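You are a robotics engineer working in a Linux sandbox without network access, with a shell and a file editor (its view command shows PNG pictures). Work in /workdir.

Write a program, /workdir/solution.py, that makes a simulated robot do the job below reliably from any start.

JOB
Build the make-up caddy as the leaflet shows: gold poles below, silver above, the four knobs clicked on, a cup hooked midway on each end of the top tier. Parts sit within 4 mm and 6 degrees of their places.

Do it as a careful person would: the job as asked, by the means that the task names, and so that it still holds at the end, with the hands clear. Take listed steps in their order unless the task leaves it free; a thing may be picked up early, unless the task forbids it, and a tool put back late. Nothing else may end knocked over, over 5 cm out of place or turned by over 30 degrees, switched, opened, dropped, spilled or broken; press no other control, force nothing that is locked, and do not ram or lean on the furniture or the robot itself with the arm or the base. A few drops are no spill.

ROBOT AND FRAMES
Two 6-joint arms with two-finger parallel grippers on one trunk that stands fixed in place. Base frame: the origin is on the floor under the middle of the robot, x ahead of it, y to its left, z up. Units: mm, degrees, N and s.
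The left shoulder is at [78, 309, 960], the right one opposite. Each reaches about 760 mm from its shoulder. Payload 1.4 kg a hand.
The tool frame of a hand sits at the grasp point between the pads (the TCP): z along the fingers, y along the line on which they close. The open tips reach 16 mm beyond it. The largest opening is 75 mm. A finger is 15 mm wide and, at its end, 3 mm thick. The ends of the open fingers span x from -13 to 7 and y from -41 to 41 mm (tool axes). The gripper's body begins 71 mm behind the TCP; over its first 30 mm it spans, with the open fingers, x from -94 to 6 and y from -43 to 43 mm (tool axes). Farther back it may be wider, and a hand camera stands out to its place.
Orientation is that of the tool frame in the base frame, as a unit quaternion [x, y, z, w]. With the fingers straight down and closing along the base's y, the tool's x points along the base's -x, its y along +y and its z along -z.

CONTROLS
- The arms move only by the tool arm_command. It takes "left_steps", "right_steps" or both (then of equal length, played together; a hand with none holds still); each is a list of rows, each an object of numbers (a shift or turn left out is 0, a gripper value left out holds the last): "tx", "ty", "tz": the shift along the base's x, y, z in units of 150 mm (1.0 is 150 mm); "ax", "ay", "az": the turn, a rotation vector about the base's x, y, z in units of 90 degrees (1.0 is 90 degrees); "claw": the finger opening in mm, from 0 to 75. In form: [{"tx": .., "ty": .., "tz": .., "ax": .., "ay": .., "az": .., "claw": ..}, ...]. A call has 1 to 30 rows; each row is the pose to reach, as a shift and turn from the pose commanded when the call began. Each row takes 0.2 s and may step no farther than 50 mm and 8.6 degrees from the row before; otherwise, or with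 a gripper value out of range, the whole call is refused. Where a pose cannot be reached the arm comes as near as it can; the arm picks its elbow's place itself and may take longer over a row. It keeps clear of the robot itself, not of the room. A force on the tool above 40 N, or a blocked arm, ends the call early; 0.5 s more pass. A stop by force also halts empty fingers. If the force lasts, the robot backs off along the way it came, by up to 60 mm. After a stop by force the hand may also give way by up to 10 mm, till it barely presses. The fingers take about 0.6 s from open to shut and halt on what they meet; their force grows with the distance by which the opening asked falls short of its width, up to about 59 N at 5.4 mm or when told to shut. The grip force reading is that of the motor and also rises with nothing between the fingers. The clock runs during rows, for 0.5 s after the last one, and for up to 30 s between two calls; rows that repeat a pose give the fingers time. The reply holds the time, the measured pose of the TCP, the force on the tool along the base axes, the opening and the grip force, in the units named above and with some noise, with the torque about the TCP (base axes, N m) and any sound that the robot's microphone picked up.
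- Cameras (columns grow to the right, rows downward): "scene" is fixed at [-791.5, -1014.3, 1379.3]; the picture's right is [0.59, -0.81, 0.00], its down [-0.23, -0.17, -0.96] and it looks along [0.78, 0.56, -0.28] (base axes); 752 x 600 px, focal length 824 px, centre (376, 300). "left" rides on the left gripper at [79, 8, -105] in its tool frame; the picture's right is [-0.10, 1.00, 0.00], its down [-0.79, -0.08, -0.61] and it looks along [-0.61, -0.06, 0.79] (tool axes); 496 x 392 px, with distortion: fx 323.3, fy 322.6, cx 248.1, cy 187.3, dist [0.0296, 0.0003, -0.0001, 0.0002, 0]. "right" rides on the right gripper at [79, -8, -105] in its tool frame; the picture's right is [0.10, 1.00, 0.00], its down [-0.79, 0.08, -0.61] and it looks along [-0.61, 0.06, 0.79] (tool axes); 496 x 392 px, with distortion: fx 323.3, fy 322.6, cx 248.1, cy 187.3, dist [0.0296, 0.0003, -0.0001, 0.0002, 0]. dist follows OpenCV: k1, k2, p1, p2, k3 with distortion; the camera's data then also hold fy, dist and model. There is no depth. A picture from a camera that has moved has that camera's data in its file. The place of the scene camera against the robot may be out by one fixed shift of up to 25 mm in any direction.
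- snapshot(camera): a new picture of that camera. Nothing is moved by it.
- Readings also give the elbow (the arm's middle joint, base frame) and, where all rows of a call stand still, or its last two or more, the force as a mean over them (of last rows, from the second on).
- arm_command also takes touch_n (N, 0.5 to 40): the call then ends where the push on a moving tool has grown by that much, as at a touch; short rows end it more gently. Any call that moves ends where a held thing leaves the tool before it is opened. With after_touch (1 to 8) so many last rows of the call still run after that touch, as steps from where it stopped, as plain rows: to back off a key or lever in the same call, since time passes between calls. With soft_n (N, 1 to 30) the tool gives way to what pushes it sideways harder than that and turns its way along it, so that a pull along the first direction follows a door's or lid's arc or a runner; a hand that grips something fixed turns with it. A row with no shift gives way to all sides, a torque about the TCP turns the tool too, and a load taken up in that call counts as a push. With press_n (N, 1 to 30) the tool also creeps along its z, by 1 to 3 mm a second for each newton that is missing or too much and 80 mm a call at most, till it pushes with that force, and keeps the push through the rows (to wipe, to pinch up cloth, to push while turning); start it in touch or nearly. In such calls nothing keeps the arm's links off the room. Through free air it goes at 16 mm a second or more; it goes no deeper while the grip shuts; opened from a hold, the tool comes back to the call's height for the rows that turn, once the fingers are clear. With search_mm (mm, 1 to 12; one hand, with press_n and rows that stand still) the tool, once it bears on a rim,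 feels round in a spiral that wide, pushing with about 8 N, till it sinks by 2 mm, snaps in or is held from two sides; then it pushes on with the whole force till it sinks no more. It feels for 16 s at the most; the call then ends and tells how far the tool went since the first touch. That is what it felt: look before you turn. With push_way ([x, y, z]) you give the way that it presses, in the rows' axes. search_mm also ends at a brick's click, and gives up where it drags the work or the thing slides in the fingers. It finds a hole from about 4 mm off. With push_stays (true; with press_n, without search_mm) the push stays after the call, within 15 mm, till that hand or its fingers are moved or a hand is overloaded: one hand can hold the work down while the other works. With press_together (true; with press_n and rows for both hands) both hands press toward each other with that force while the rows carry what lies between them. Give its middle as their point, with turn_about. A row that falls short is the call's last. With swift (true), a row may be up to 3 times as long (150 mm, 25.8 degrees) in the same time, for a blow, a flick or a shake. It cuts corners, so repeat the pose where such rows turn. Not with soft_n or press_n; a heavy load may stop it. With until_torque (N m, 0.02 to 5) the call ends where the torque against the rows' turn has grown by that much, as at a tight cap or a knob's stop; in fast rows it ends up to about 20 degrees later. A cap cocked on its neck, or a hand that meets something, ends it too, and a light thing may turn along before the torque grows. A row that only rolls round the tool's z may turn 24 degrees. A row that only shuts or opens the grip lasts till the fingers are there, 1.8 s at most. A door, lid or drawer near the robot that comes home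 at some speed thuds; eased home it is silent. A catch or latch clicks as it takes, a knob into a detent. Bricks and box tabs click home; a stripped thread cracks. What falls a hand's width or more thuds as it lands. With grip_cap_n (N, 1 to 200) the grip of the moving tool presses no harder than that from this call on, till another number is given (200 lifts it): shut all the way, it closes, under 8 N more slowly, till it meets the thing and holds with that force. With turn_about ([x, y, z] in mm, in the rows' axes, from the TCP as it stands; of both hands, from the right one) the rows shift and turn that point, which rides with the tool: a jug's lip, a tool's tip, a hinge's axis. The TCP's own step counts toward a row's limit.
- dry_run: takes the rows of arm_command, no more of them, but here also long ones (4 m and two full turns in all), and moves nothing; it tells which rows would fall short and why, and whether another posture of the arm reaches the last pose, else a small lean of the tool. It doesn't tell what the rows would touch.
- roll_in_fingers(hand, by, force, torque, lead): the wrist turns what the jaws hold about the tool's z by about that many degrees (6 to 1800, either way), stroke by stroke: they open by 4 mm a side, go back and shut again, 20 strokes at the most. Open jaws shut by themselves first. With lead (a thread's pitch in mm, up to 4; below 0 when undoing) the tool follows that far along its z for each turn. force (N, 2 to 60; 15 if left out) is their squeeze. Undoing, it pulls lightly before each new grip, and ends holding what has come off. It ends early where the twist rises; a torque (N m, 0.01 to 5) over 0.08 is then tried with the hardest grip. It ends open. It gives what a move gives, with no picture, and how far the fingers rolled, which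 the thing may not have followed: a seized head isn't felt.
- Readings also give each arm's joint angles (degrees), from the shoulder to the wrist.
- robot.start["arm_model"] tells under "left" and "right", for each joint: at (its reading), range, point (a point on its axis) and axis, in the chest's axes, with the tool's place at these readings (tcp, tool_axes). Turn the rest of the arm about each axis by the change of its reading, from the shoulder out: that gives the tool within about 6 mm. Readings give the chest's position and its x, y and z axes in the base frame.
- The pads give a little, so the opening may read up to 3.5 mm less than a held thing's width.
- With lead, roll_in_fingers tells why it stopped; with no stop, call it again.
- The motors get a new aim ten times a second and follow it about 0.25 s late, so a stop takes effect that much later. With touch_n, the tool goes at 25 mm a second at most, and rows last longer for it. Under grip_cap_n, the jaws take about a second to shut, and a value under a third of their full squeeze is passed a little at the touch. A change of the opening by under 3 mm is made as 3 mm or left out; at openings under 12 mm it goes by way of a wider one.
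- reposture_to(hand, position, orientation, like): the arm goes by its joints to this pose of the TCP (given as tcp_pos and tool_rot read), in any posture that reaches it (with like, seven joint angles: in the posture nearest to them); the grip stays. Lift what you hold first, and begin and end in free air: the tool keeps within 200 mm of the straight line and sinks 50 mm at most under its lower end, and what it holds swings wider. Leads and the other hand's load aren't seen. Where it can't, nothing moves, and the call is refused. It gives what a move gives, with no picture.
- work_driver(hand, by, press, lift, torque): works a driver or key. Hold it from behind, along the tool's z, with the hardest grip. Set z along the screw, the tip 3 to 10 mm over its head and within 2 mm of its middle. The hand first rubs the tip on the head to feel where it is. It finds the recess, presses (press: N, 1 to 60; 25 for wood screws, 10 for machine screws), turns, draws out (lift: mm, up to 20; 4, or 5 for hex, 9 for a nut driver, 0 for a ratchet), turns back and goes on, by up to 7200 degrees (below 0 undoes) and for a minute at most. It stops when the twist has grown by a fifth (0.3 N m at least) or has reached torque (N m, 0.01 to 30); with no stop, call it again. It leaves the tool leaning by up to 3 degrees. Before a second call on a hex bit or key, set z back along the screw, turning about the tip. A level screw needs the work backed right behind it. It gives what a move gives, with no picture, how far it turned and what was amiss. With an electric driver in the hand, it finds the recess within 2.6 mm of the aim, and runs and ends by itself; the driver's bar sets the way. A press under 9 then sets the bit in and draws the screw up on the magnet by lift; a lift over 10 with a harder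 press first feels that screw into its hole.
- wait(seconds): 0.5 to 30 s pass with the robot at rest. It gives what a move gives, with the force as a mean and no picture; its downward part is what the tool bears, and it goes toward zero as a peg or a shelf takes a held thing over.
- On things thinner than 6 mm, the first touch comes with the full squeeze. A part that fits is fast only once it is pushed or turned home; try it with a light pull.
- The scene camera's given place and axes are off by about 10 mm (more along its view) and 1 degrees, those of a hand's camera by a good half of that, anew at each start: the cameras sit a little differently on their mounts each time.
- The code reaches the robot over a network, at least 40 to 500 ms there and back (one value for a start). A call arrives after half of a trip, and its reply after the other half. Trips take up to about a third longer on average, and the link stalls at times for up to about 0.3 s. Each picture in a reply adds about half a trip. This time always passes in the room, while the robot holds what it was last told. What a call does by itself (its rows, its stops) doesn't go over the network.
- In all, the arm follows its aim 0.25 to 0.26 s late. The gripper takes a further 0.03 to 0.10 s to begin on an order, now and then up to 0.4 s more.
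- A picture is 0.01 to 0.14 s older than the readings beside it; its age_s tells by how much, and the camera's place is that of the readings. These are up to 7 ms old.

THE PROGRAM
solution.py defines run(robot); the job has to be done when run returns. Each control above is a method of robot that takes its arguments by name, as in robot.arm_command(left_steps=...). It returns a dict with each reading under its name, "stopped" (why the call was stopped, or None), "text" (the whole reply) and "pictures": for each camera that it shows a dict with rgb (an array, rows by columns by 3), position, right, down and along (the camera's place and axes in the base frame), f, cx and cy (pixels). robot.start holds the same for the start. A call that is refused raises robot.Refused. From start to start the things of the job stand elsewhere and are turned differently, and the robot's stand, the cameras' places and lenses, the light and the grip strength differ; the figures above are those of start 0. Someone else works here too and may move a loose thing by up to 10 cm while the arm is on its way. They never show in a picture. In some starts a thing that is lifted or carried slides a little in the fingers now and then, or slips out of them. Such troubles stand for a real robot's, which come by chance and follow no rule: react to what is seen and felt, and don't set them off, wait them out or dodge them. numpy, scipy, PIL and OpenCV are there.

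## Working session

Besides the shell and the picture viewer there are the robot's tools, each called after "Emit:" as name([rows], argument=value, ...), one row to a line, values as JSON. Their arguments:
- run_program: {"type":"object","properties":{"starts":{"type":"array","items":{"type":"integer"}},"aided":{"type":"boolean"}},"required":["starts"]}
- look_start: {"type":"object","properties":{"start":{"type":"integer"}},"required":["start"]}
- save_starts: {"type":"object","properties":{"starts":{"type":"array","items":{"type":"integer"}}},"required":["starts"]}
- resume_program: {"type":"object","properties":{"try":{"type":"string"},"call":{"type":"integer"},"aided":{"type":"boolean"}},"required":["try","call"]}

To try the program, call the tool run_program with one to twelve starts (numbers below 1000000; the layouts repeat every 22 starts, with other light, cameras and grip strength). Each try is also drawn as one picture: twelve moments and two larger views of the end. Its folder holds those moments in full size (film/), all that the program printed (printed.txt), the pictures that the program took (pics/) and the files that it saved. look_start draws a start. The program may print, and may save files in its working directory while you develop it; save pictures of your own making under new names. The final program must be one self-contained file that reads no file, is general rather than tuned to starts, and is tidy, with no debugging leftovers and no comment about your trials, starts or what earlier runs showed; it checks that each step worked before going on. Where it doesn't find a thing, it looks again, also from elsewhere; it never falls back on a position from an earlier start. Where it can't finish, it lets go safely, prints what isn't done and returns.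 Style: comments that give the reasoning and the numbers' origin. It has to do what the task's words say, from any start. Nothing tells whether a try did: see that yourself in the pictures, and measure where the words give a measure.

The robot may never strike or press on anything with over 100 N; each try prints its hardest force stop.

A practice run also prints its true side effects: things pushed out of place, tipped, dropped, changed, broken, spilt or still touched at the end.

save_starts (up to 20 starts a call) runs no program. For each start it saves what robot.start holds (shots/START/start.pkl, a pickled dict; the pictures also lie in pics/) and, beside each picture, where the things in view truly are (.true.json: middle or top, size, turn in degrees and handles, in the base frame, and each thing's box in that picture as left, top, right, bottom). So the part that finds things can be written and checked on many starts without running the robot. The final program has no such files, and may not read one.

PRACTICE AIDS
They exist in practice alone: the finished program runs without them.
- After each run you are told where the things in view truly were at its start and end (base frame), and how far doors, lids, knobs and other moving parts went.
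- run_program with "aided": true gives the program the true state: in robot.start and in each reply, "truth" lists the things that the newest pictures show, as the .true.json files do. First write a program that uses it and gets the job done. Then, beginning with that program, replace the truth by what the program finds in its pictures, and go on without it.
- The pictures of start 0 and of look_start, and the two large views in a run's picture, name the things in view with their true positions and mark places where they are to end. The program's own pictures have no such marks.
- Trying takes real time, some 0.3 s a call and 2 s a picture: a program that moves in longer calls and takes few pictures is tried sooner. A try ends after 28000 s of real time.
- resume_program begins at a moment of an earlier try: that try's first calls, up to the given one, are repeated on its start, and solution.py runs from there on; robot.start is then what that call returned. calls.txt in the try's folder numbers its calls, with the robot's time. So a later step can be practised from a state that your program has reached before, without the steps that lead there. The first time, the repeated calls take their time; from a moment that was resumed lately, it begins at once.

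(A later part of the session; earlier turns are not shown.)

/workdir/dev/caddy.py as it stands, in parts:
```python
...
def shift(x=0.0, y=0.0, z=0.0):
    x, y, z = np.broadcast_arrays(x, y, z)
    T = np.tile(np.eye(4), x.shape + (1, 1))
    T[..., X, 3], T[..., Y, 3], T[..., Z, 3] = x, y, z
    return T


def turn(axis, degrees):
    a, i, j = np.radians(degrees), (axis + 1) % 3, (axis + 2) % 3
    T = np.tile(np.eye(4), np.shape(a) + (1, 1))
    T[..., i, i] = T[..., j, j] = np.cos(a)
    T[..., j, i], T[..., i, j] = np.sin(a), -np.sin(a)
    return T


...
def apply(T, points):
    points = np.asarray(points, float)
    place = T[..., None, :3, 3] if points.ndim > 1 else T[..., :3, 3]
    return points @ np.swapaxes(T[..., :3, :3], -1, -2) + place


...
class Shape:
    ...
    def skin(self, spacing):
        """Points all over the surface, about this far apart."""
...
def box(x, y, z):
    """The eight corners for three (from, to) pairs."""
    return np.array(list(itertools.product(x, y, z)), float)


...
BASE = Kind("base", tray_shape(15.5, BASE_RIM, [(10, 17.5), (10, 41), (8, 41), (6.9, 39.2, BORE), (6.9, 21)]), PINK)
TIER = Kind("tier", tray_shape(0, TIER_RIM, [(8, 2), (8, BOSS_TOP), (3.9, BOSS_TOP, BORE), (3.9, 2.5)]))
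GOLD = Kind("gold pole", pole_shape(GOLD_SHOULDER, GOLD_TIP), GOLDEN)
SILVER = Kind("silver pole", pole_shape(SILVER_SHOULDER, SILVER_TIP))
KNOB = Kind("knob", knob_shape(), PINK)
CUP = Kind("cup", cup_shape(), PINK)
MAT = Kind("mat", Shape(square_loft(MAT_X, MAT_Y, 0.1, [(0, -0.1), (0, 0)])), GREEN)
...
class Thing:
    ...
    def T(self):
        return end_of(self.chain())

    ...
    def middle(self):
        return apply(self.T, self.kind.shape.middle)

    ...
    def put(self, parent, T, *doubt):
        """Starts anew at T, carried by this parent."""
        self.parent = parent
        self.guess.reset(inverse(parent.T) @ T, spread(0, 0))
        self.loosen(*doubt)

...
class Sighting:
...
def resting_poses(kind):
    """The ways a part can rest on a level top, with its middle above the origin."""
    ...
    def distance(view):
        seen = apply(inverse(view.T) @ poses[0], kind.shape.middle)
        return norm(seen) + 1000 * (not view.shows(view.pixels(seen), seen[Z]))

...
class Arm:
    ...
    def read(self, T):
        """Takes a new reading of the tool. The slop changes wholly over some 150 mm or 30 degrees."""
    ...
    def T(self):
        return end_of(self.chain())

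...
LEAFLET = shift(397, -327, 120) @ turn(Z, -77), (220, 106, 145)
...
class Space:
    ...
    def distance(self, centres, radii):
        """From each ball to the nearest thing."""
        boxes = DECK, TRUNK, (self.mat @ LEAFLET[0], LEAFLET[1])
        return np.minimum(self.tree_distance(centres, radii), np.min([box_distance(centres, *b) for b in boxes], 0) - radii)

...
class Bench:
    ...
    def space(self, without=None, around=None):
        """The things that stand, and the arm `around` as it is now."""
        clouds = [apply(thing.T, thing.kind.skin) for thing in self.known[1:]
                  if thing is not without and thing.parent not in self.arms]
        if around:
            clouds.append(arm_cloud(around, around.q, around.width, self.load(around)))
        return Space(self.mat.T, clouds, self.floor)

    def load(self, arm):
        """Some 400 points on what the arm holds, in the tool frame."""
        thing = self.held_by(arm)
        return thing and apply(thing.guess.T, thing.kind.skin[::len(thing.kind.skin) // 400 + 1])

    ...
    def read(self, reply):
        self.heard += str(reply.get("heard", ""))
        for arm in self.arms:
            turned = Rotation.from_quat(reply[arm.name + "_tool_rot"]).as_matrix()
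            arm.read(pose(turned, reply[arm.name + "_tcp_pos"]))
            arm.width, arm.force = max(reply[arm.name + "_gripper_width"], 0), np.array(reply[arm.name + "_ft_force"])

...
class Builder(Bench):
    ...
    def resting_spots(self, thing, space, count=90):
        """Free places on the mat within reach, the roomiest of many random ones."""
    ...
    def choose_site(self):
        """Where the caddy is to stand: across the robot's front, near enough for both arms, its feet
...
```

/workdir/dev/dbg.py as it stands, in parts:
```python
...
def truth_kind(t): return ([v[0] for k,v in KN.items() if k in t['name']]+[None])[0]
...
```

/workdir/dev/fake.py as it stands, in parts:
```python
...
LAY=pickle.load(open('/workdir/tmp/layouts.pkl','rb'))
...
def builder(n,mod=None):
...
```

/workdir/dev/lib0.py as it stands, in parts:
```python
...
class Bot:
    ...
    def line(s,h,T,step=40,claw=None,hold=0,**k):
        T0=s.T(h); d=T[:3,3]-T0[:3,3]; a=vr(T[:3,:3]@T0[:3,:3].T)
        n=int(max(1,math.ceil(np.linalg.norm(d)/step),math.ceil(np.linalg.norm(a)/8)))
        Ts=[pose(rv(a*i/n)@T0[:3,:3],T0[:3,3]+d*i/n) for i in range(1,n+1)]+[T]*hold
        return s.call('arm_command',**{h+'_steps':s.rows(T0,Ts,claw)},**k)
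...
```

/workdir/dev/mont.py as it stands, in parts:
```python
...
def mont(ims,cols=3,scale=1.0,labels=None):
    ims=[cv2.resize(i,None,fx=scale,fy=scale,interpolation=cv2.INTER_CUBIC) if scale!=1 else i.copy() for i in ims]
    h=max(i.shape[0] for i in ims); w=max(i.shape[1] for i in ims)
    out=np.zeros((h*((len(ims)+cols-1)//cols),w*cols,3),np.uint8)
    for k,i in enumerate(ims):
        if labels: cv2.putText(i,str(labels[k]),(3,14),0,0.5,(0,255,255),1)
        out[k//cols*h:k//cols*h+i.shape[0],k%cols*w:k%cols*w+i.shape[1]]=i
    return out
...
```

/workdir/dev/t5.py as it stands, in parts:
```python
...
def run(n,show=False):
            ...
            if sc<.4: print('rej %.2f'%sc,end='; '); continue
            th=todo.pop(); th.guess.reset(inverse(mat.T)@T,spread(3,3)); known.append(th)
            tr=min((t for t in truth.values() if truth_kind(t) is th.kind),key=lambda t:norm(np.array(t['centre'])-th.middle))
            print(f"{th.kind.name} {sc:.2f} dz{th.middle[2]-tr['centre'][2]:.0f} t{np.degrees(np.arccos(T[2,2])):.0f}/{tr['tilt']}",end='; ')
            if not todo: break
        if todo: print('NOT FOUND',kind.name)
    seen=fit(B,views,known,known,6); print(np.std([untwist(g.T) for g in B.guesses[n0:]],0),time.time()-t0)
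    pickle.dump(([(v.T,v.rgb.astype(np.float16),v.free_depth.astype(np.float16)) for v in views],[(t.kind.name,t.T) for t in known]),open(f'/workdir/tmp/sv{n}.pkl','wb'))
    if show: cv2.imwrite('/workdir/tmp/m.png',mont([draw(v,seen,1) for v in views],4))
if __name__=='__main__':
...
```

```bash
cd /workdir; cat dev/fake.py dev/runner.py dev/build.py dev/ed.py dev/dbg.py; cat solution.py; ps aux | grep fake
```

```text
"""kinematic stand-in for planning tests: no pictures, things stay as believed"""
from runner import *
from caddy import *
import caddy
class Fake:
    Refused=ValueError
    def __init__(s):
        s.T={h:shift(270,440*d,985)@DOWN for h,d in SIDES.items()}; s.w={h:75 for h in SIDES}; s.t=0; s.n=0; s.start=s.reply(); s.gw=0
    def reply(s):
        r=dict(stopped=None,text='',time_s=s.t)
        for h,T in s.T.items(): r.update({h+'_tcp_pos':T[:3,3],h+'_tool_rot':Rotation.from_matrix(T[:3,:3]).as_quat(),h+'_gripper_width':s.w[h],h+'_ft_force':[0,0,0]})
        return r
    def arm_command(s,left_steps=None,right_steps=None,**k):
        for h,rows in (('left',left_steps),('right',right_steps)):
            if rows:
                assert len(rows)<=30
                T0=P0=s.T[h]
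                for r in rows:
                    T=stepped(T0,np.array([r[a] for a in('tx','ty','tz','ax','ay','az')])*[150,150,150,90,90,90]); d=step_between(P0,T); P0=T
                    assert norm(d[:3])<=50 and norm(d[3:])<=8.6,d
                    s.w[h]=r.get('claw',s.w[h]) or s.gw
                s.T[h]=T; s.t+=.9+.2*len(rows); s.n+=1
        return s.reply()
LAY=pickle.load(open('/workdir/tmp/layouts.pkl','rb'))
def truth_pose(t):
    k={'base':BASE,'tier':TIER,'gold':GOLD,'silver':SILVER,'cup':CUP,'knob':KNOB}[truth_kind(t)]; x,y,z=t['centre']
    floor=754 if z-{BASE:21,TIER:13,CUP:22,KNOB:10}.get(k,0)>749 else 745
    if k is KNOB: return k,shift(x,y,floor)@turn(Z,t['yaw']-90)@resting_poses(k)[0]
    if k is CUP: return k,shift(x,y,floor)@turn(Z,t['yaw']+90)@resting_poses(k)[-1 if t['tilt']>60 else 0]
    return k,shift(x,y,754)@turn(Z,t['yaw'])
def builder(n,mod=None):
    F=Fake(); b=Builder(F); L=LAY[int(n)]; b.floor=745; rng=np.random.default_rng(int(n))
    g=np.array([t['centre'][:2] for t in L if 'gold' in t['name']]); s=np.array([t['centre'][:2] for t in L if 'silver' in t['name']])
    m=[t for t in L if 'board' in t['name']]
    if m: yaw=(m[0]['yaw']+180)%180-90; b.mat.guess.T=shift(*m[0]['centre'][:2],754)@turn(Z,yaw)@shift(-5)
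    else: d=g.mean(0)-s.mean(0); b.mat.guess.T=shift(*(g.mean(0)+s.mean(0))/2,754)@turn(Z,np.degrees(np.arctan2(-d[0],d[1])))@shift(115)
    for t in L:
        if truth_kind(t) in('base','tier','cup','knob'):
            k,T=truth_pose(t); p=next(p for p in b.missing() if p.kind is k); p.put(b.mat,T,0,0); b.known.append(p)
    for p in b.missing():
        sp=b.resting_spots(p,b.space()); p.put(b.mat,sp[rng.integers(len(sp))],0,0); b.known.append(p)
    for a in b.arms: a.lens=View(dict(rgb=np.zeros((392,496,3),np.float32),f=323.3,fy=322.6,cx=248.1,cy=187.3,dist=[.03]),np.float32(1),[a.mount],[x for l,x in arm_blocks(a.side,75) if l==6])
    b.look=lambda *a:None; b.survey=b.inspect=lambda:None
    def search(a): b.suspect=None
    b.search=search
    def push(arm,place,tool,height): b.servo(arm,tool(0),0); b.heard='snap'; return True
    b.push_home=push
    def pick(m,p=b.pick): F.gw=m.grasp.width; p(m)
    b.pick=pick
    return b,F
if __name__=='__main__':
  v='-v' in sys.argv
  for n in [a for a in sys.argv[1:] if a!='-v']:
    b,F=builder(n); print('#',n,b.mat.T[:2,3].round(),end=' '); t0=time.process_time(); rec=[]
    def note(*w):
        rec.append(w)
        if v and w[0].strip() in('site','prepare','direct','detour','==','watch'): print(*map(fmt,w),end='\n' if w[0] in('site','  watch') else ' ')
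    caddy.note=note
    b.build(); b.finish()
    print('site',b.site[:2,3].round(),'filled',len(b.filled),'fail',dict(b.failures),'detours',sum(w[0]==' detour' for w in rec),'worst direct',fmt(sorted([min(w[1]) for w in rec if w[0]==' direct' and min(w[1])<99])[-3:]),'watch',fmt(sorted(w[1] for w in rec if w[0]=='  watch')[:3]),'time %.0f cpu %.0f'%(F.t,time.process_time()-t0),flush=True)
"""dev runner: logs, overlays, checkpoints"""
import os; os.environ['OMP_NUM_THREADS']='1'; os.environ['OPENBLAS_NUM_THREADS']='1'
import sys,pickle,time,traceback,shutil,importlib.util
import numpy as np, cv2
cv2.setNumThreads(1)
sys.path.insert(0,'/workdir/dev')
import caddy as c
from dbg import draw,mont,truth_kind
def fmt(w):
    if isinstance(w,(float,np.floating)): return '%.2f'%w
    if isinstance(w,np.ndarray): return '['+' '.join('%.1f'%x for x in w.ravel())+']'
    if isinstance(w,(list,tuple)): return '('+' '.join(fmt(x) for x in w)+')'
    return str(w)
class Proxy:
    def __init__(s,robot,calls=0):
        s.r=robot; s.start=robot.start; s.Refused=robot.Refused; s.calls=calls; s.t=robot.start.get('time_s',0); s.truth=None; s.cl=open('calls.log','w',buffering=1); s.last=robot.start
    def __getattr__(s,name):
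        def f(**k):
            r=getattr(s.r,name)(**k); s.calls+=1; s.t=r.get('time_s',s.t); s.truth=r.get('truth',s.truth)
            if name!='snapshot':
                s.last=r; h='left' if 'left_steps' in k or k.get('hand')=='left' else 'right'; rows=k.get(h+'_steps',[{}])
                print(s.calls,s.t,name,h,len(rows),fmt(np.array([rows[-1].get(a,0)*(150 if a[0]=='t' else 90) for a in('tx','ty','tz','ax','ay','az')])),rows[-1].get('claw',''),{a:b for a,b in k.items() if 'steps' not in a} or '',r.get(h+'_tcp_pos'),'F',r.get(h+'_ft_force'),'w',r.get(h+'_gripper_width'),r.get(h+'_grasp_force'),r.get('stopped') or '',[l for l in r['text'].split('\n') if 'sound' in l.lower() or 'heard' in l.lower()] or '',file=s.cl)
                if r.get('stopped') or any('sound' in a for a in r): print(r['text'][:1500],file=open('stops.log','a'))
            return r
        return f
KINDS={k.name:k for k in vars(c).values() if isinstance(k,c.Kind)}
class P(pickle.Pickler):
    def persistent_id(s,o):
        if isinstance(o,c.Kind): return o.name
        if isinstance(o,Proxy): return 'robot'
class U(pickle.Unpickler):
    def persistent_load(s,n): return s.robot if n=='robot' else KINDS[n]
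def load(path,robot=None):
    u=U(open(path,'rb')); u.robot=robot; return u.load()
def setup(robot,resume=None):
    calls=int(resume.split('_')[-1][:-4]) if resume else 0
    R=Proxy(robot,calls); log=open('log.txt','w',buffering=1); os.makedirs('ov',exist_ok=True); os.makedirs('ck',exist_ok=True)
    c.note=lambda *w: print('%d %.0f'%(R.calls,R.t),*map(fmt,w),file=log)
    shutil.copy('/workdir/dev/caddy.py','caddy_used.py')
    fit=c.fit
    def fit2(belief,views,things,wanted,*a,**k):
        seen=fit(belief,views,things,wanted,*a,**k)
        if belief is b.belief and 0<len(views)<=3:
            cv2.imwrite('ov/%04d.jpg'%R.calls,mont([draw(v,seen,2) for v in views],len(views)),[1,88])
        return seen
    c.fit=fit2
    b=load(resume,R) if resume else c.Builder(R)
    return b,R
def checkpoint(b,R,name):
    P(open('ck/%s_%d.pkl'%(name.replace(' ',''),R.calls),'wb')).dump(b)
import glob,sys
s='\n\n'.join(open(f).read().rstrip('\n')+'\n' for f in sorted(glob.glob('/workdir/dev/src/*.py')))
open('/workdir/dev/caddy.py','w').write(s)
if 'final' in sys.argv: open('/workdir/solution.py','w').write(s)
def sub(p,*pairs):
    p='/workdir/dev/src/'+p; s=open(p).read()
    for a,b in zip(pairs[::2],pairs[1::2]):
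        assert a in s,(p,a); s=s.replace(a,b)
    open(p,'w').write(s)
def between(p,a,b,new):
    p='/workdir/dev/src/'+p; s=open(p).read(); i=s.index(a); j=s.index(b,i+1) if b else len(s)
    open(p,'w').write(s[:i]+new+s[j:])
import sys,pickle,time; sys.path.insert(0,'/workdir/dev')
import numpy as np, cv2
import caddy as c
from mont import mont
np.set_printoptions(precision=2,suppress=True,linewidth=200,legacy='1.25')
def draw(v,seen,sc=2):
    im=cv2.resize(np.clip(v.rgb[...,::-1],0,255).astype(np.uint8),None,fx=sc,fy=sc,interpolation=cv2.INTER_CUBIC)
    for s in seen:
        if s.view is not v: continue
        px=v.pixels(c.apply(c.inverse(v.T)@s.thing.T,s.points))
        for p,h in zip(px,s.hits):
            col=(0,255,0) if h>.5 else (255,255,0) if h>0 else (0,0,255)
            x,y=((p+.5)*sc-.5).round().astype(int); im[max(y,0):y+(2 if sc>1 else 1),max(x,0):x+(2 if sc>1 else 1)]=col
    return cv2.rotate(im,cv2.ROTATE_180)
KN={'base':(c.BASE,42),'tier':(c.TIER,26),'gold':(c.GOLD,118),'silver':(c.SILVER,87),'cup':(c.CUP,45),'knob':(c.KNOB,36)}
def truth_kind(t): return ([v[0] for k,v in KN.items() if k in t['name']]+[None])[0]
def camT(p): return c.pose(np.array([p['right'],p['down'],p['along']]).T,p['position'])
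import sys; sys.path.insert(0,'/workdir/dev')
from runner import *
def run(robot):
    b,R=setup(robot,'/workdir/runs/009_start0/ck/uppertier_546.pkl')
    tx=open('text.log','w',buffering=1)
    def show(tag,miss,arm):
        t=R.last['text']; print(R.calls,tag,t,file=tx)
        c.note('  ',tag,miss(),R.last[arm.name+'_ft_force'],R.last['stopped'],[k for k in R.last if 'left' not in k and 'right' not in k and k not in('time_s','text','stopped','pictures','truth')],'CLICK' if 'click' in t.lower() else '')
    def exp(move,place,miss,tool):
        arm,thing,carrier=move.arm,move.thing,b.filled[place.carrier]; watcher=b.other(arm); k=int(place.name[-1])
        sent=0
        for i in range(3):
            step=c.step_between(arm.reading,c.forward(arm.side,arm.joints_for(tool(miss()[2])))); step[2]=-5
            b.shift_by(arm,step,3); show('down',miss,arm)
        if k==1:
            for i in range(14):
                step=c.step_between(arm.reading,c.forward(arm.side,arm.joints_for(tool(miss()[2])))); step[2]=-6
                b.shift_by(arm,step,3); show('push',miss,arm); sent+=6
                if R.last[arm.name+'_ft_force'][2]>27 or 'click' in R.last['text'].lower(): break
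            b.look(arm,watcher); c.note('look',miss())
            b.shift_by(arm,np.r_[0,0,sent,0,0,0],5); show('back',miss,arm)
        else:
            for f in {2:(10,15,20,25),3:(25,),4:(15,25)}[k]:
                b.command(arm,[arm.reading]*5,press_n=f,push_way=[0,0,-1],**({'soft_n':2} if k==4 else {})); show('press %d'%f,miss,arm)
                b.look(arm,watcher); c.note('look',miss())
                if 'click' in R.last['text'].lower(): break
        b.release(arm,move.grasp.opening,carrier,thing.T,1.5,2)
        b.base.guess.loosen(c.spread((1,1,0.1),(0.1,0.1,0.7)))
        seen=b.look(arm,watcher); c.note('  seated',miss(),[(t['name'],t.get('middle')) for t in R.truth if 'knob' in t['name'] or 'tier' in t['name']])
        b.filled[place.name]=thing
    b.experiment=exp
    try:
        for p in list(c.PLACES.values())[10:14]:
            b.fill(p); R.snapshot(camera='scene')
    except Exception:
        c.note(traceback.format_exc()); print(traceback.format_exc()[-600:])
agent     3291  0.0  0.0   4320  2660 ?        S    00:55   0:00 grep fake
```

```bash
cd /workdir/dev; cat > top.py <<'EOF'
from fake import *
def top(b,label=''):
    im=np.full((640,1000,3),230,np.uint8)
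    def px(p): return np.c_[500-p[:,1],640-(p[:,0]-150)].astype(np.int32)
    for th in sorted(b.known,key=lambda t:(t.kind is not MAT,t.middle[2])):
        p=apply(th.T,th.kind.shape.points); col={MAT:(120,170,120),BASE:(150,120,230),TIER:(250,250,250),CUP:(130,80,230),KNOB:(80,0,200),GOLD:(0,180,220),SILVER:(128,128,128)}.get(th.kind,(0,120,160))
        h=cv2.convexHull(px(p)); cv2.fillConvexPoly(im,h,col); cv2.polylines(im,[h],True,(0,0,0))
        if th.kind in(CUP,KNOB): cv2.line(im,*map(tuple,px(apply(th.T,[th.kind.shape.middle,[35,0,42] if th.kind is CUP else [0,0,-15]]))),(0,0,0),2)
    if b.site is not None: cv2.polylines(im,[cv2.convexHull(px(apply(b.site,BASE.shape.points)))],True,(255,0,0),2)
    cv2.polylines(im,[cv2.convexHull(px(apply(b.mat.T@LEAFLET[0],box(*np.outer(LEAFLET[1],(-1,1))))))],True,(0,0,255),1)
    cv2.line(im,(75,615),(925,615),(0,0,0),2)
    cv2.putText(im,label,(10,40),0,1.4,(0,0,0),3)
    return im
if __name__=='__main__':
    ims=[]
    for n in sys.argv[1:]:
        try:
            b,F=builder(n); b.choose_site(); ims.append(cv2.resize(top(b,n),None,fx=.5,fy=.5,interpolation=cv2.INTER_AREA))
        except Exception as e: print(n,repr(e),[t['name'] for t in LAY[int(n)]])
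    cv2.imwrite('/workdir/tmp/m.png',mont(ims,4))
EOF
python3 top.py $(seq 0 19); tail -4 /tmp/f1.log; python3 -c "
import pickle
L=pickle.load(open('/workdir/tmp/layouts.pkl','rb'))
for n in (4,10,11,12):
    print(n)
    for t in L[n]:
        if 'pole' not in t['name']: print('  ',{k:v for k,v in t.items() if k in('name','centre','yaw','tilt','size')})
"
```

```text
site [437.02  -0.4  754.  ] 1.7153319422482562
site [ 546.08 -138.36  754.  ] 7.206886081757522
site [325.01  -2.52 754.  ] 3.729344694324321
site [427.33   2.57 754.  ] 21.769784662374448
site [559.02 -23.92 754.  ] 5.202751059283174
site [433.18   0.17 754.  ] 21.103150187371018
site [547.19  21.66 754.  ] 4.783983855405776
7 ValueError('high <= 0') ['pink caddy base', 'white caddy tier', 'white caddy tier', 'long gold pole', 'short silver pole', 'long gold pole', 'short silver pole', 'long gold pole', 'short silver pole', 'long gold pole', 'short silver pole', 'pink hanging cup', 'pink hanging cup', 'pink ball knob', 'pink ball knob', 'pink ball knob', 'pink ball knob']
site [493.99   1.19 754.  ] 23.508484671727423
site [429.11 -57.38 754.  ] 22.877610531015073
site [428.21 -54.53 754.  ] 2.8348507221747217
site [ 477.34 -177.33  754.  ] 7.137346134969642
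site [416.16  -1.49 754.  ] 0.8330564207651808
site [461.62 -39.29 754.  ] 24.687745525449103
site [432.27 -43.79 754.  ] 22.747760033273515
site [426.24 -40.38 754.  ] 1.7156148602133592
site [371.04 -47.66 754.  ] 4.203185527145467
site [494.9   -0.54 754.  ] 24.04923696520928
site [325.46  19.81 754.  ] 4.100630747537717
site [428.58 -34.08 754.  ] 22.501133496311358
cup 2: no grasp brings the cup to its place
site [443.  -8.] filled 13 fail {'knob 3': 6, 'knob 4': 6, 'cup 1': 6, 'cup 2': 6} detours 30 worst direct (1.25 1.61 2.14) watch (-0.69 -0.17 -0.16) time 488 cpu 29
# 5 [534.  18.] site [433.   0.] filled 17 fail {} detours 5 worst direct (1.26 1.28 3.49) watch (-2.08 -0.30 -0.30) time 612 cpu 39
# 6 [451. -36.] site [352.   1.] filled 17 fail {} detours 2 worst direct (0.52 0.57 1.94) watch (-4.41 -0.84 -0.30) time 533 cpu 26
4
   {'name': 'pink caddy base', 'centre': [590.0, -57.0, 775.0], 'size': [200.0, 120.0, 42.0], 'yaw': -88.0, 'tilt': 0}
   {'name': 'white caddy tier', 'centre': [577.0, 236.0, 767.0], 'size': [200.0, 120.0, 26.0], 'yaw': -2.0, 'tilt': 0}
   {'name': 'white caddy tier', 'centre': [641.0, -321.0, 767.0], 'size': [200.0, 120.0, 26.0], 'yaw': -88.0, 'tilt': 0}
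   {'name': 'pink hanging cup', 'centre': [699.0, 53.0, 776.0], 'size': [44.0, 42.0, 45.0], 'yaw': -55.0, 'tilt': 0}
   {'name': 'pink hanging cup', 'centre': [399.0, -360.0, 776.0], 'size': [44.0, 42.0, 45.0], 'yaw': -179.0, 'tilt': 0}
   {'name': 'pink ball knob', 'centre': [442.0, 325.0, 759.0], 'size': [21.0, 21.0, 36.0], 'yaw': 87.0, 'tilt': 114}
   {'name': 'pink ball knob', 'centre': [479.0, 79.0, 764.0], 'size': [21.0, 21.0, 36.0], 'yaw': 123.0, 'tilt': 83}
   {'name': 'pink ball knob', 'centre': [478.0, -200.0, 764.0], 'size': [21.0, 21.0, 36.0], 'yaw': 6.0, 'tilt': 83}
10
   {'name': 'pink caddy base', 'centre': [478.0, -123.0, 775.0], 'size': [200.0, 120.0, 42.0], 'yaw': -111.0, 'tilt': 0}
   {'name': 'white caddy tier', 'centre': [603.0, 118.0, 767.0], 'size': [200.0, 120.0, 26.0], 'yaw': -21.0, 'tilt': 0}
   {'name': 'white caddy tier', 'centre': [551.0, -379.0, 767.0], 'size': [200.0, 120.0, 26.0], 'yaw': -92.0, 'tilt': 0}
   {'name': 'pink hanging cup', 'centre': [311.0, 136.0, 773.0], 'size': [44.0, 42.0, 45.0], 'yaw': 169.0, 'tilt': 16}
   {'name': 'pink hanging cup', 'centre': [406.0, -375.0, 776.0], 'size': [44.0, 42.0, 45.0], 'yaw': -14.0, 'tilt': 0}
   {'name': 'pink ball knob', 'centre': [336.0, -94.0, 764.0], 'size': [21.0, 21.0, 36.0], 'yaw': 138.0, 'tilt': 83}
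   {'name': 'pink ball knob', 'centre': [442.0, 99.0, 764.0], 'size': [21.0, 21.0, 36.0], 'yaw': -113.0, 'tilt': 83}
   {'name': 'pink ball knob', 'centre': [452.0, -284.0, 764.0], 'size': [21.0, 21.0, 36.0], 'yaw': 119.0, 'tilt': 83}
11
   {'name': 'pink caddy base', 'centre': [598.0, -116.0, 775.0], 'size': [200.0, 120.0, 42.0], 'yaw': -113.0, 'tilt': 0}
   {'name': 'white caddy tier', 'centre': [695.0, 195.0, 767.0], 'size': [200.0, 120.0, 26.0], 'yaw': 9.0, 'tilt': 0}
   {'name': 'white caddy tier', 'centre': [658.0, -387.0, 767.0], 'size': [200.0, 120.0, 26.0], 'yaw': -91.0, 'tilt': 0}
   {'name': 'pink hanging cup', 'centre': [538.0, 156.0, 776.0], 'size': [44.0, 42.0, 45.0], 'yaw': 142.0, 'tilt': 0}
   {'name': 'pink hanging cup', 'centre': [510.0, -409.0, 776.0], 'size': [44.0, 42.0, 45.0], 'yaw': -36.0, 'tilt': 0}
   {'name': 'pink ball knob', 'centre': [661.0, 32.0, 764.0], 'size': [21.0, 21.0, 36.0], 'yaw': 16.0, 'tilt': 83}
   {'name': 'pink ball knob', 'centre': [521.0, 69.0, 764.0], 'size': [21.0, 21.0, 36.0], 'yaw': 122.0, 'tilt': 83}
   {'name': 'pink ball knob', 'centre': [441.0, -215.0, 764.0], 'size': [21.0, 21.0, 36.0], 'yaw': -145.0, 'tilt': 83}
   {'name': 'pink ball knob', 'centre': [555.0, -259.0, 764.0], 'size': [21.0, 21.0, 36.0], 'yaw': -106.0, 'tilt': 83}
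12
   {'name': 'pink caddy base', 'centre': [554.0, -17.0, 775.0], 'size': [200.0, 120.0, 42.0], 'yaw': 131.0, 'tilt': 0}
   {'name': 'white caddy tier', 'centre': [505.0, 316.0, 767.0], 'size': [200.0, 120.0, 26.0], 'yaw': -98.0, 'tilt': 0}
   {'name': 'white caddy tier', 'centre': [562.0, -280.0, 767.0], 'size': [200.0, 120.0, 26.0], 'yaw': -76.0, 'tilt': 0}
   {'name': 'pink hanging cup', 'centre': [674.0, 136.0, 773.0], 'size': [44.0, 42.0, 45.0], 'yaw': 88.0, 'tilt': 18}
   {'name': 'pink hanging cup', 'centre': [444.0, -236.0, 776.0], 'size': [44.0, 42.0, 45.0], 'yaw': -89.0, 'tilt': 0}
   {'name': 'pink ball knob', 'centre': [375.0, 143.0, 764.0], 'size': [21.0, 21.0, 36.0], 'yaw': 150.0, 'tilt': 83}
   {'name': 'pink ball knob', 'centre': [602.0, 140.0, 764.0], 'size': [21.0, 21.0, 36.0], 'yaw': 123.0, 'tilt': 83}
   {'name': 'pink ball knob', 'centre': [417.0, -133.0, 764.0], 'size': [21.0, 21.0, 36.0], 'yaw': 151.0, 'tilt': 83}
```

View /workdir/tmp/m.png

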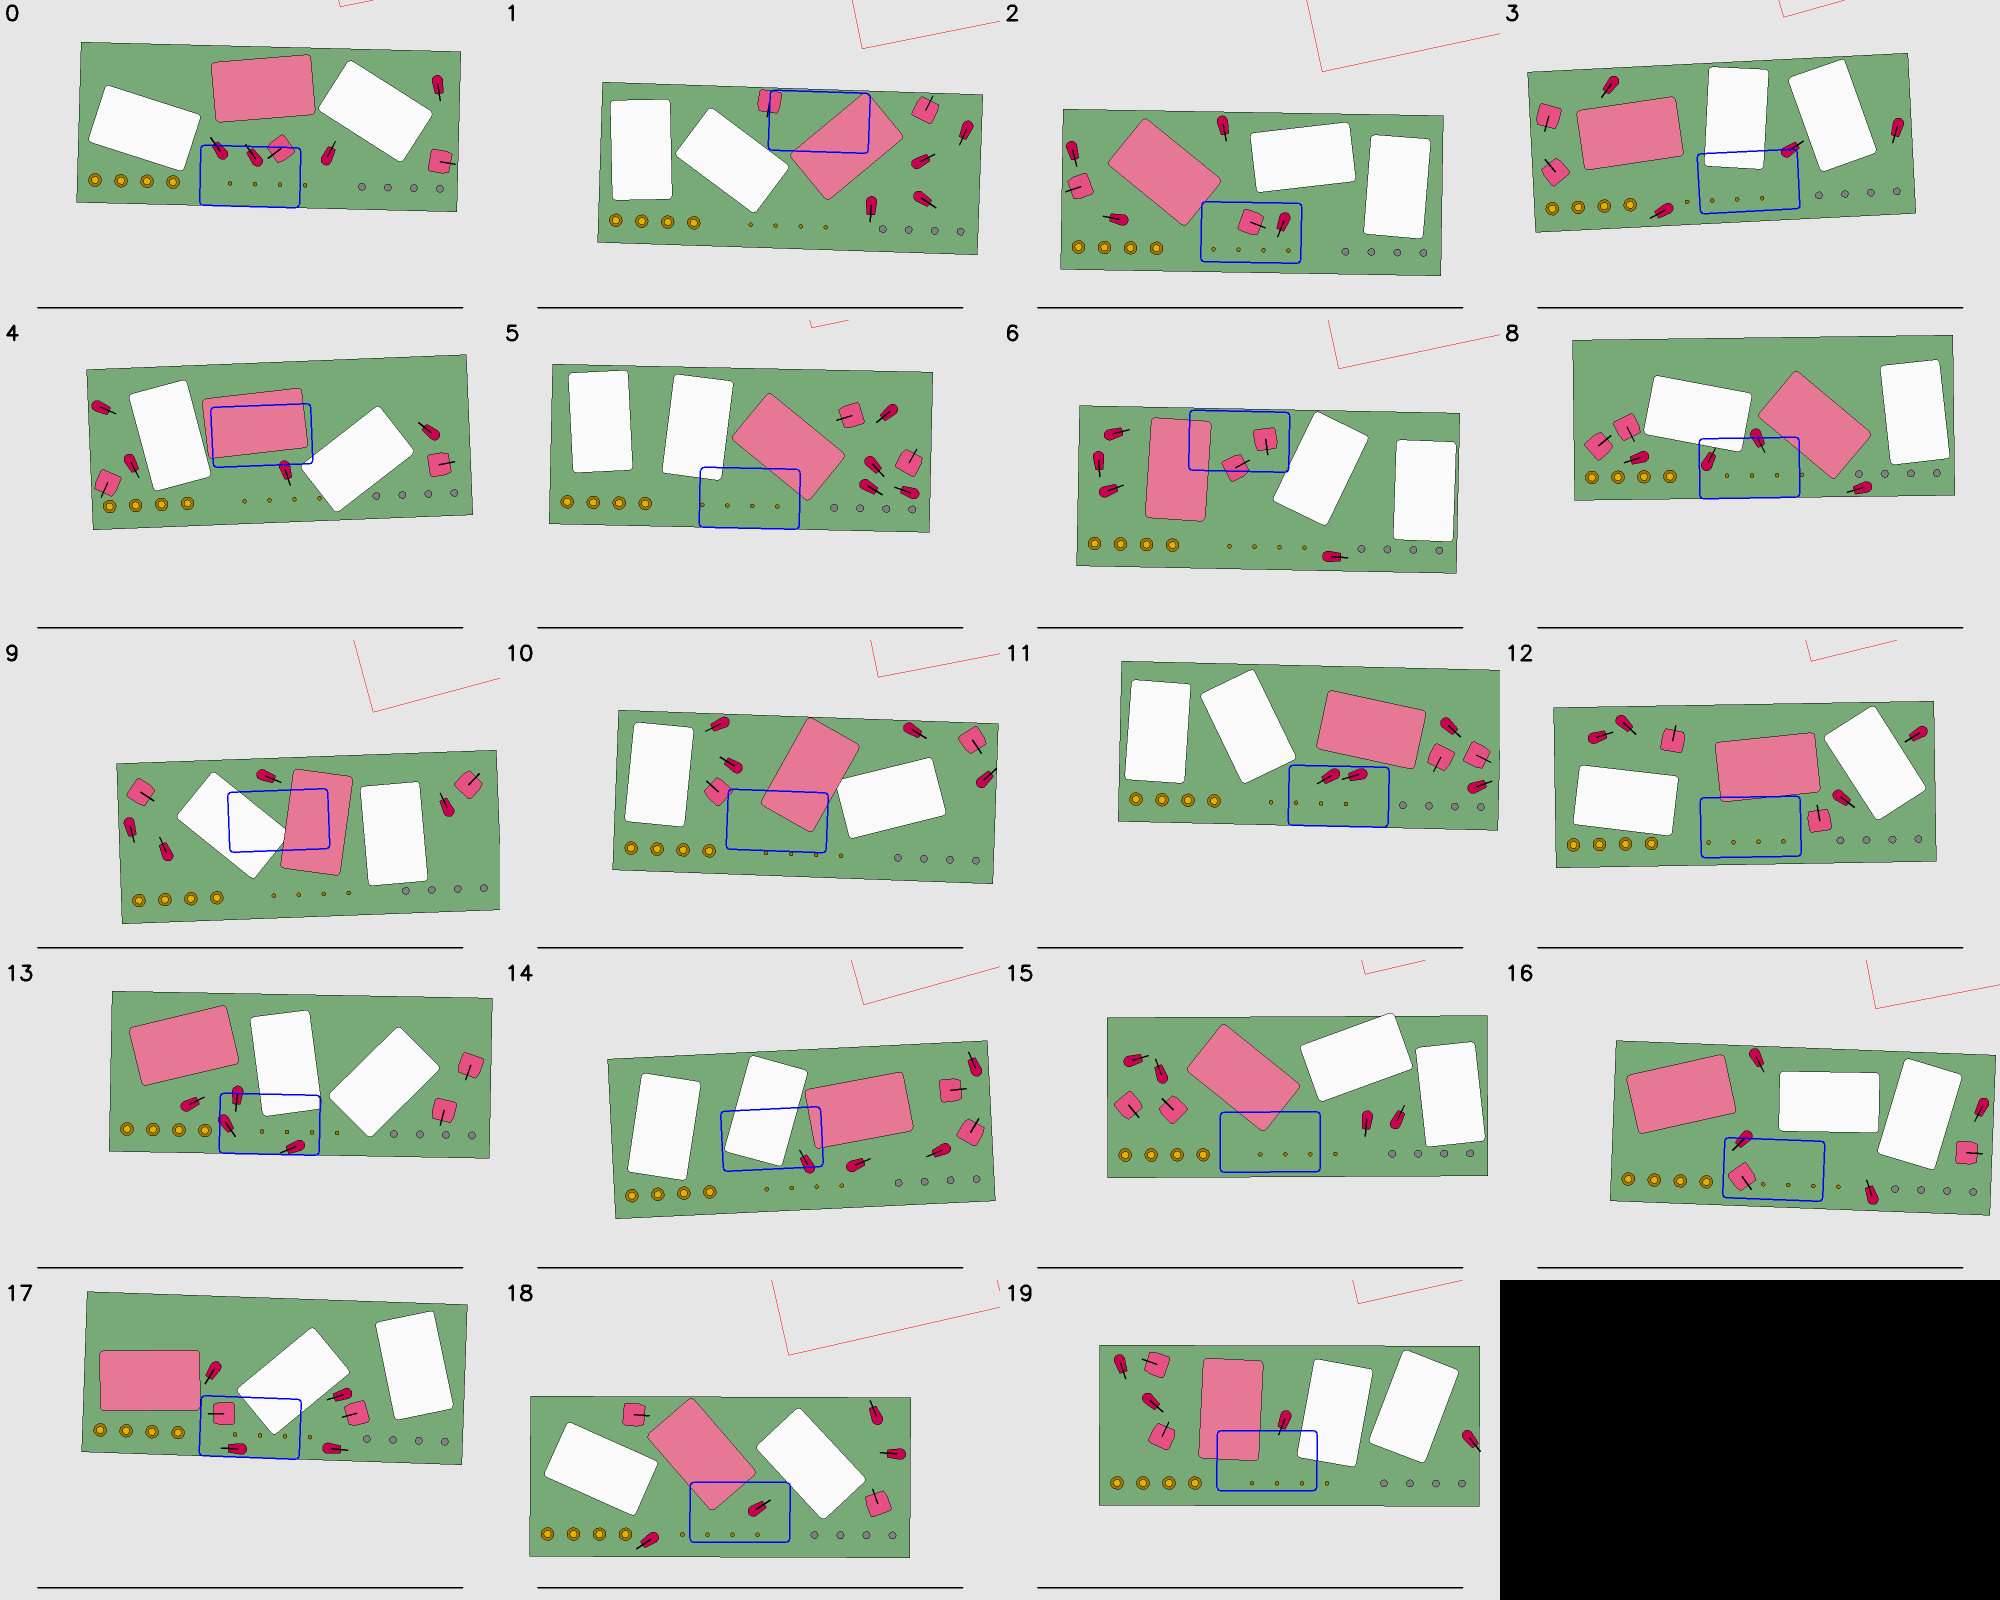

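```bash
cd /workdir/dev; pkill -f fake.py; python3 - <<'EOF'
s=open('fake.py').read()
s=s.replace("k={'base':BASE,'tier':TIER,'gold':GOLD,'silver':SILVER,'cup':CUP,'knob':KNOB}[truth_kind(t)]","k=truth_kind(t)")
s=s.replace("if truth_kind(t) in('base','tier','cup','knob'):","if truth_kind(t) in(BASE,TIER,CUP,KNOB) and (int(n)<100 or truth_kind(t) in (BASE,TIER)):")
s=s.replace("L=LAY[int(n)]","L=LAY[int(n)%100]")
s=s.replace("""        sp=b.resting_spots(p,b.space()); p.put(b.mat,sp[rng.integers(len(sp))],0,0); b.known.append(p)""",
"""        for _ in range(3000):
            T=b.mat.T@shift(rng.uniform(-165,165),rng.uniform(-370,370))@turn(Z,rng.uniform(0,360))@resting_poses(p.kind)[0]; pts=apply(T,p.kind.skin[::10])
            if b.space().distance(pts,0.).min()>14 and all(cv2.pointPolygonTest(cv2.convexHull(apply(o.T,o.kind.shape.points)[:,:2].astype(np.float32)),tuple(T[:2,3]),False)<0 for o in b.known[1:]): break
        p.put(b.mat,T,0,0); b.known.append(p)""")
open('fake.py','w').write(s)
EOF
python3 top.py $(seq 0 19)
```

```text
site [436.38 -25.39 754.  ] 0.817315416096313
site [429.92 -19.49 754.  ] 1.2098355965005045
site [430.08   0.65 754.  ] 0.43864110282314994
site [427.33   2.57 754.  ] 0.671632545871
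site [443.33  -8.45 754.  ] 1.3625224669076998
site [432.85 -14.82 754.  ] 0.8877777915678298
site [431.8    4.04 754.  ] 0.626423515128188
site [432.35 -79.3  754.  ] 2.280986902907201
site [493.99   1.19 754.  ] 1.7087071442942767
site [404.13 -58.28 754.  ] 2.631509627218971
site [453.2  -55.45 754.  ] 2.214900240917973
site [480.15 -57.37 754.  ] 3.667841763711787
site [426.5  -21.32 754.  ] 1.060640683889305
site [461.53 -44.29 754.  ] 2.710797996771658
site [432.27 -43.79 754.  ] 2.5420551495272496
site [431.24 -40.36 754.  ] 2.2666923979955063
site [431.19 -44.92 754.  ] 1.950272734516075
site [494.22 -20.53 754.  ] 2.5777009393053145
site [430.37  -0.63 754.  ] 0.03470210360316447
site [428.58 -34.08 754.  ] 1.501435547718728
```

View /workdir/tmp/m.png

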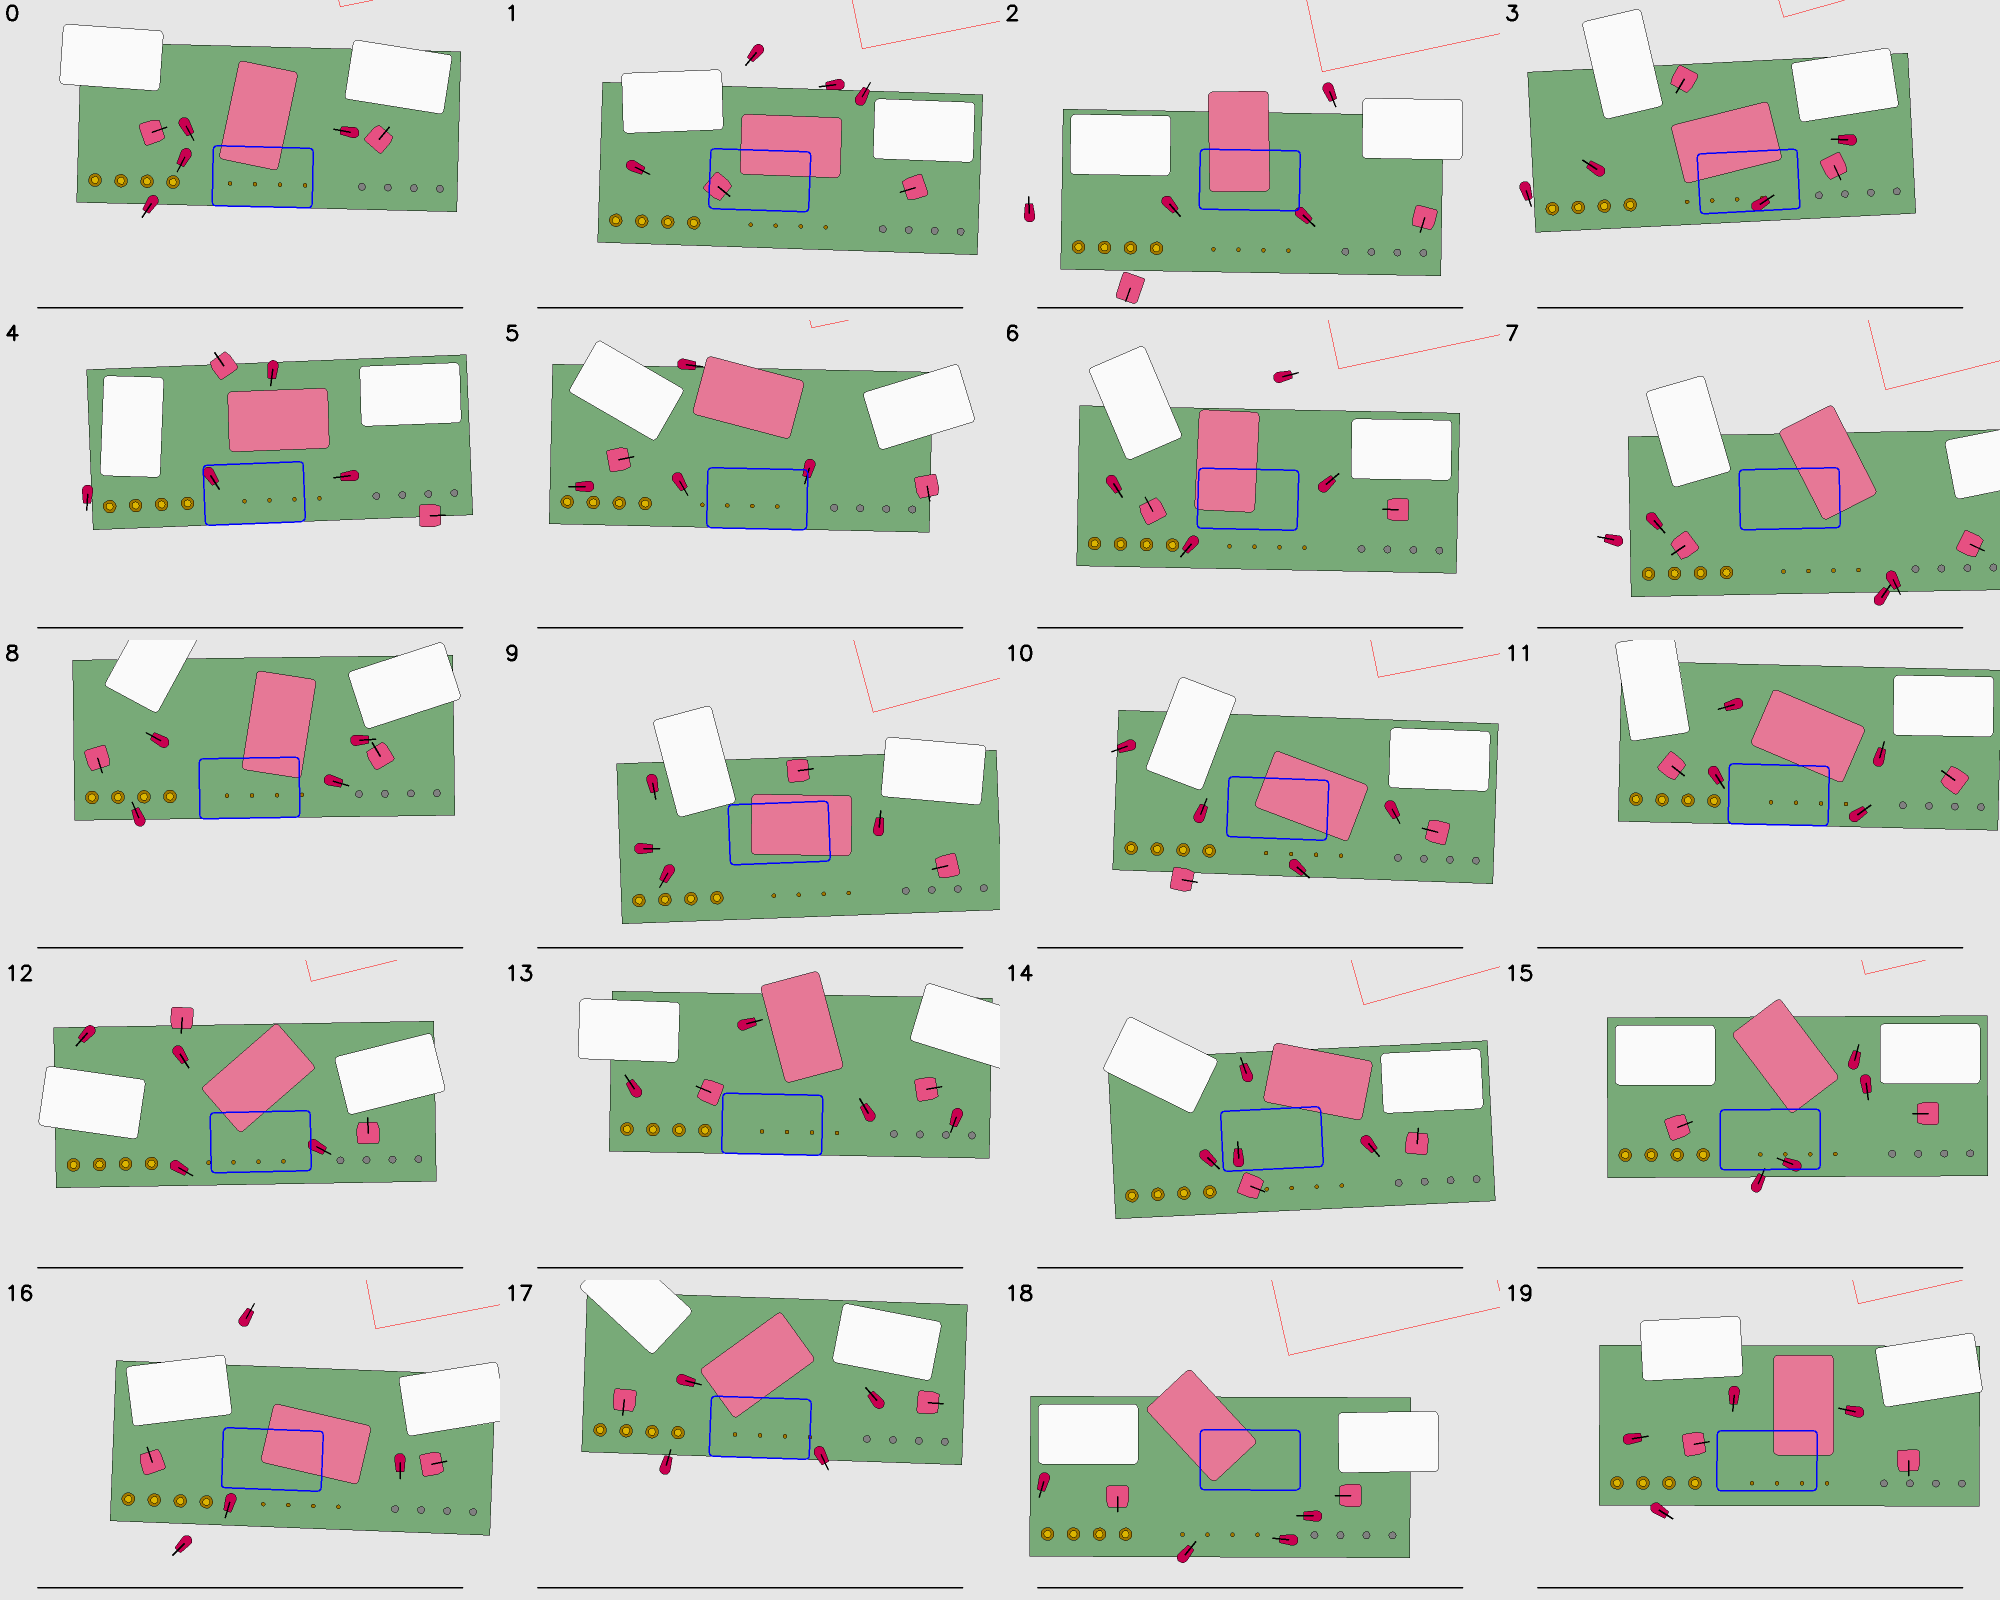

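```bash
cd /workdir/dev; (python3 fake.py $(seq 0 9) > /tmp/f1.log 2>&1 &); python3 fake.py $(seq 10 19) > /tmp/f2.log 2>&1; sleep 20; cat /tmp/f1.log /tmp/f2.log | uniq
```

```text
# 0 [536. -38.] site [436. -25.] filled 17 fail {} detours 3 worst direct (1.53 3.45 3.48) watch (-3.31 -2.59 -2.24) time 540 cpu 20
# 1 [453. -80.] knob 3: no grasp brings the knob to its place
knob 3: no grasp brings the knob to its place
knob 4: no grasp brings the knob to its place
site [430. -19.] filled 15 fail {'knob 3': 6, 'knob 4': 6} detours 13 worst direct (0.53 0.63 3.83) watch (-0.57 -0.26 -0.24) time 461 cpu 23
# 2 [405.  -4.] knob 4: no free way for the right arm
cup 1: no grasp brings the cup to its place
site [430.   1.] filled 16 fail {'knob 4': 1, 'cup 1': 6} detours 8 worst direct (0.43 0.52 0.94) watch (-2.10 -0.85 -0.22) time 525 cpu 54
# 3 [505.  57.] site [427.   3.] filled 17 fail {} detours 2 worst direct (1.05 1.07 1.96) watch (-2.22 -0.19 -0.16) time 518 cpu 19
# 4 [545. -59.] knob 4: no grasp brings the knob to its place
knob 4: no grasp brings the knob to its place
cup 1: no grasp brings the cup to its place
site [443.  -8.] filled 15 fail {'knob 4': 6, 'cup 1': 6} detours 13 worst direct (0.98 1.11 2.36) watch (-0.28 -0.26 -0.14) time 441 cpu 18
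# 5 [534.  18.] knob 4: no grasp brings the knob to its place
knob 4: no grasp brings the knob to its place
site [433. -15.] filled 16 fail {'knob 4': 6} detours 7 worst direct (1.06 2.42 3.93) watch (-0.35 -0.27 -0.13) time 484 cpu 18
# 6 [451. -36.] knob 4: no grasp brings the knob to its place
knob 4: no grasp brings the knob to its place
site [432.   4.] filled 16 fail {'knob 4': 6} detours 8 worst direct (0.54 1.14 3.26) watch (-0.69 -0.50 -0.37) time 499 cpu 25
# 7 [ 403. -140.] site [432. -79.] filled 17 fail {} detours 2 worst direct (0.78 1.63 2.17) watch (-4.51 -0.37 -0.35) time 544 cpu 17
# 8 [594. -28.] site [494.   1.] filled 17 fail {} detours 4 worst direct (1.41 1.87 5.85) watch (-4.26 -0.44 -0.28) time 572 cpu 18
# 9 [ 396. -119.] site [404. -58.] filled 17 fail {} detours 1 worst direct (0.70 1.15 4.42) watch (-4.38 -0.80 -0.39) time 509 cpu 20
# 10 [ 476. -111.] site [453. -55.] filled 17 fail {} detours 2 worst direct (1.40 1.63 2.01) watch (-4.33 -0.33 -0.31) time 535 cpu 20
# 11 [ 579. -120.] upper tier: no grasp brings the tier to its place
upper tier: no grasp brings the tier to its place
site [480. -57.] filled 10 fail {'upper tier': 6} detours 7 worst direct (0.13 0.33 0.54) watch (-4.39 -0.59 -0.09) time 284 cpu 10
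# 12 [501.  10.] site [426. -21.] filled 17 fail {} detours 4 worst direct (0.46 1.29 1.37) watch (-4.25 -0.25 -0.16) time 570 cpu 18
# 13 [ 560. -101.] knob 3: no grasp brings the knob to its place
knob 3: no grasp brings the knob to its place
knob 4: no grasp brings the knob to its place
cup 1: no grasp brings the cup to its place
site [462. -44.] filled 14 fail {'knob 3': 6, 'knob 4': 6, 'cup 1': 6} detours 19 worst direct (1.35 1.47 1.86) watch (-12.01 -4.41 -0.36) time 407 cpu 19
# 14 [ 450. -103.] site [432. -44.] filled 17 fail {} detours 6 worst direct (0.43 0.53 1.13) watch (-0.92 -0.45 -0.34) time 628 cpu 21
# 15 [516. -95.] site [431. -40.] filled 17 fail {} detours 5 worst direct (0.54 0.56 1.85) watch (-2.02 -0.65 -0.50) time 587 cpu 19
# 16 [ 454. -106.] knob 4: no grasp brings the knob to its place
knob 4: no grasp brings the knob to its place
site [431. -45.] filled 16 fail {'knob 4': 6} detours 7 worst direct (1.08 1.21 1.26) watch (-3.74 -0.38 -0.37) time 481 cpu 19
# 17 [593. -49.] upper tier: no grasp brings the tier to its place
upper tier: no grasp brings the tier to its place
site [494. -21.] filled 10 fail {'upper tier': 6} detours 7 worst direct (0.16 0.54 0.81) watch (-4.44 -0.55 -0.09) time 302 cpu 9
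# 18 [396.  60.] site [430.  -1.] filled 17 fail {} detours 1 worst direct (0.84 1.26 1.82) watch (-4.27 -2.23 -0.38) time 525 cpu 71
# 19 [498. -79.] site [429. -34.] filled 17 fail {} detours 2 worst direct (0.64 0.90 2.12) watch (-0.51 -0.42 -0.37) time 536 cpu 19
```

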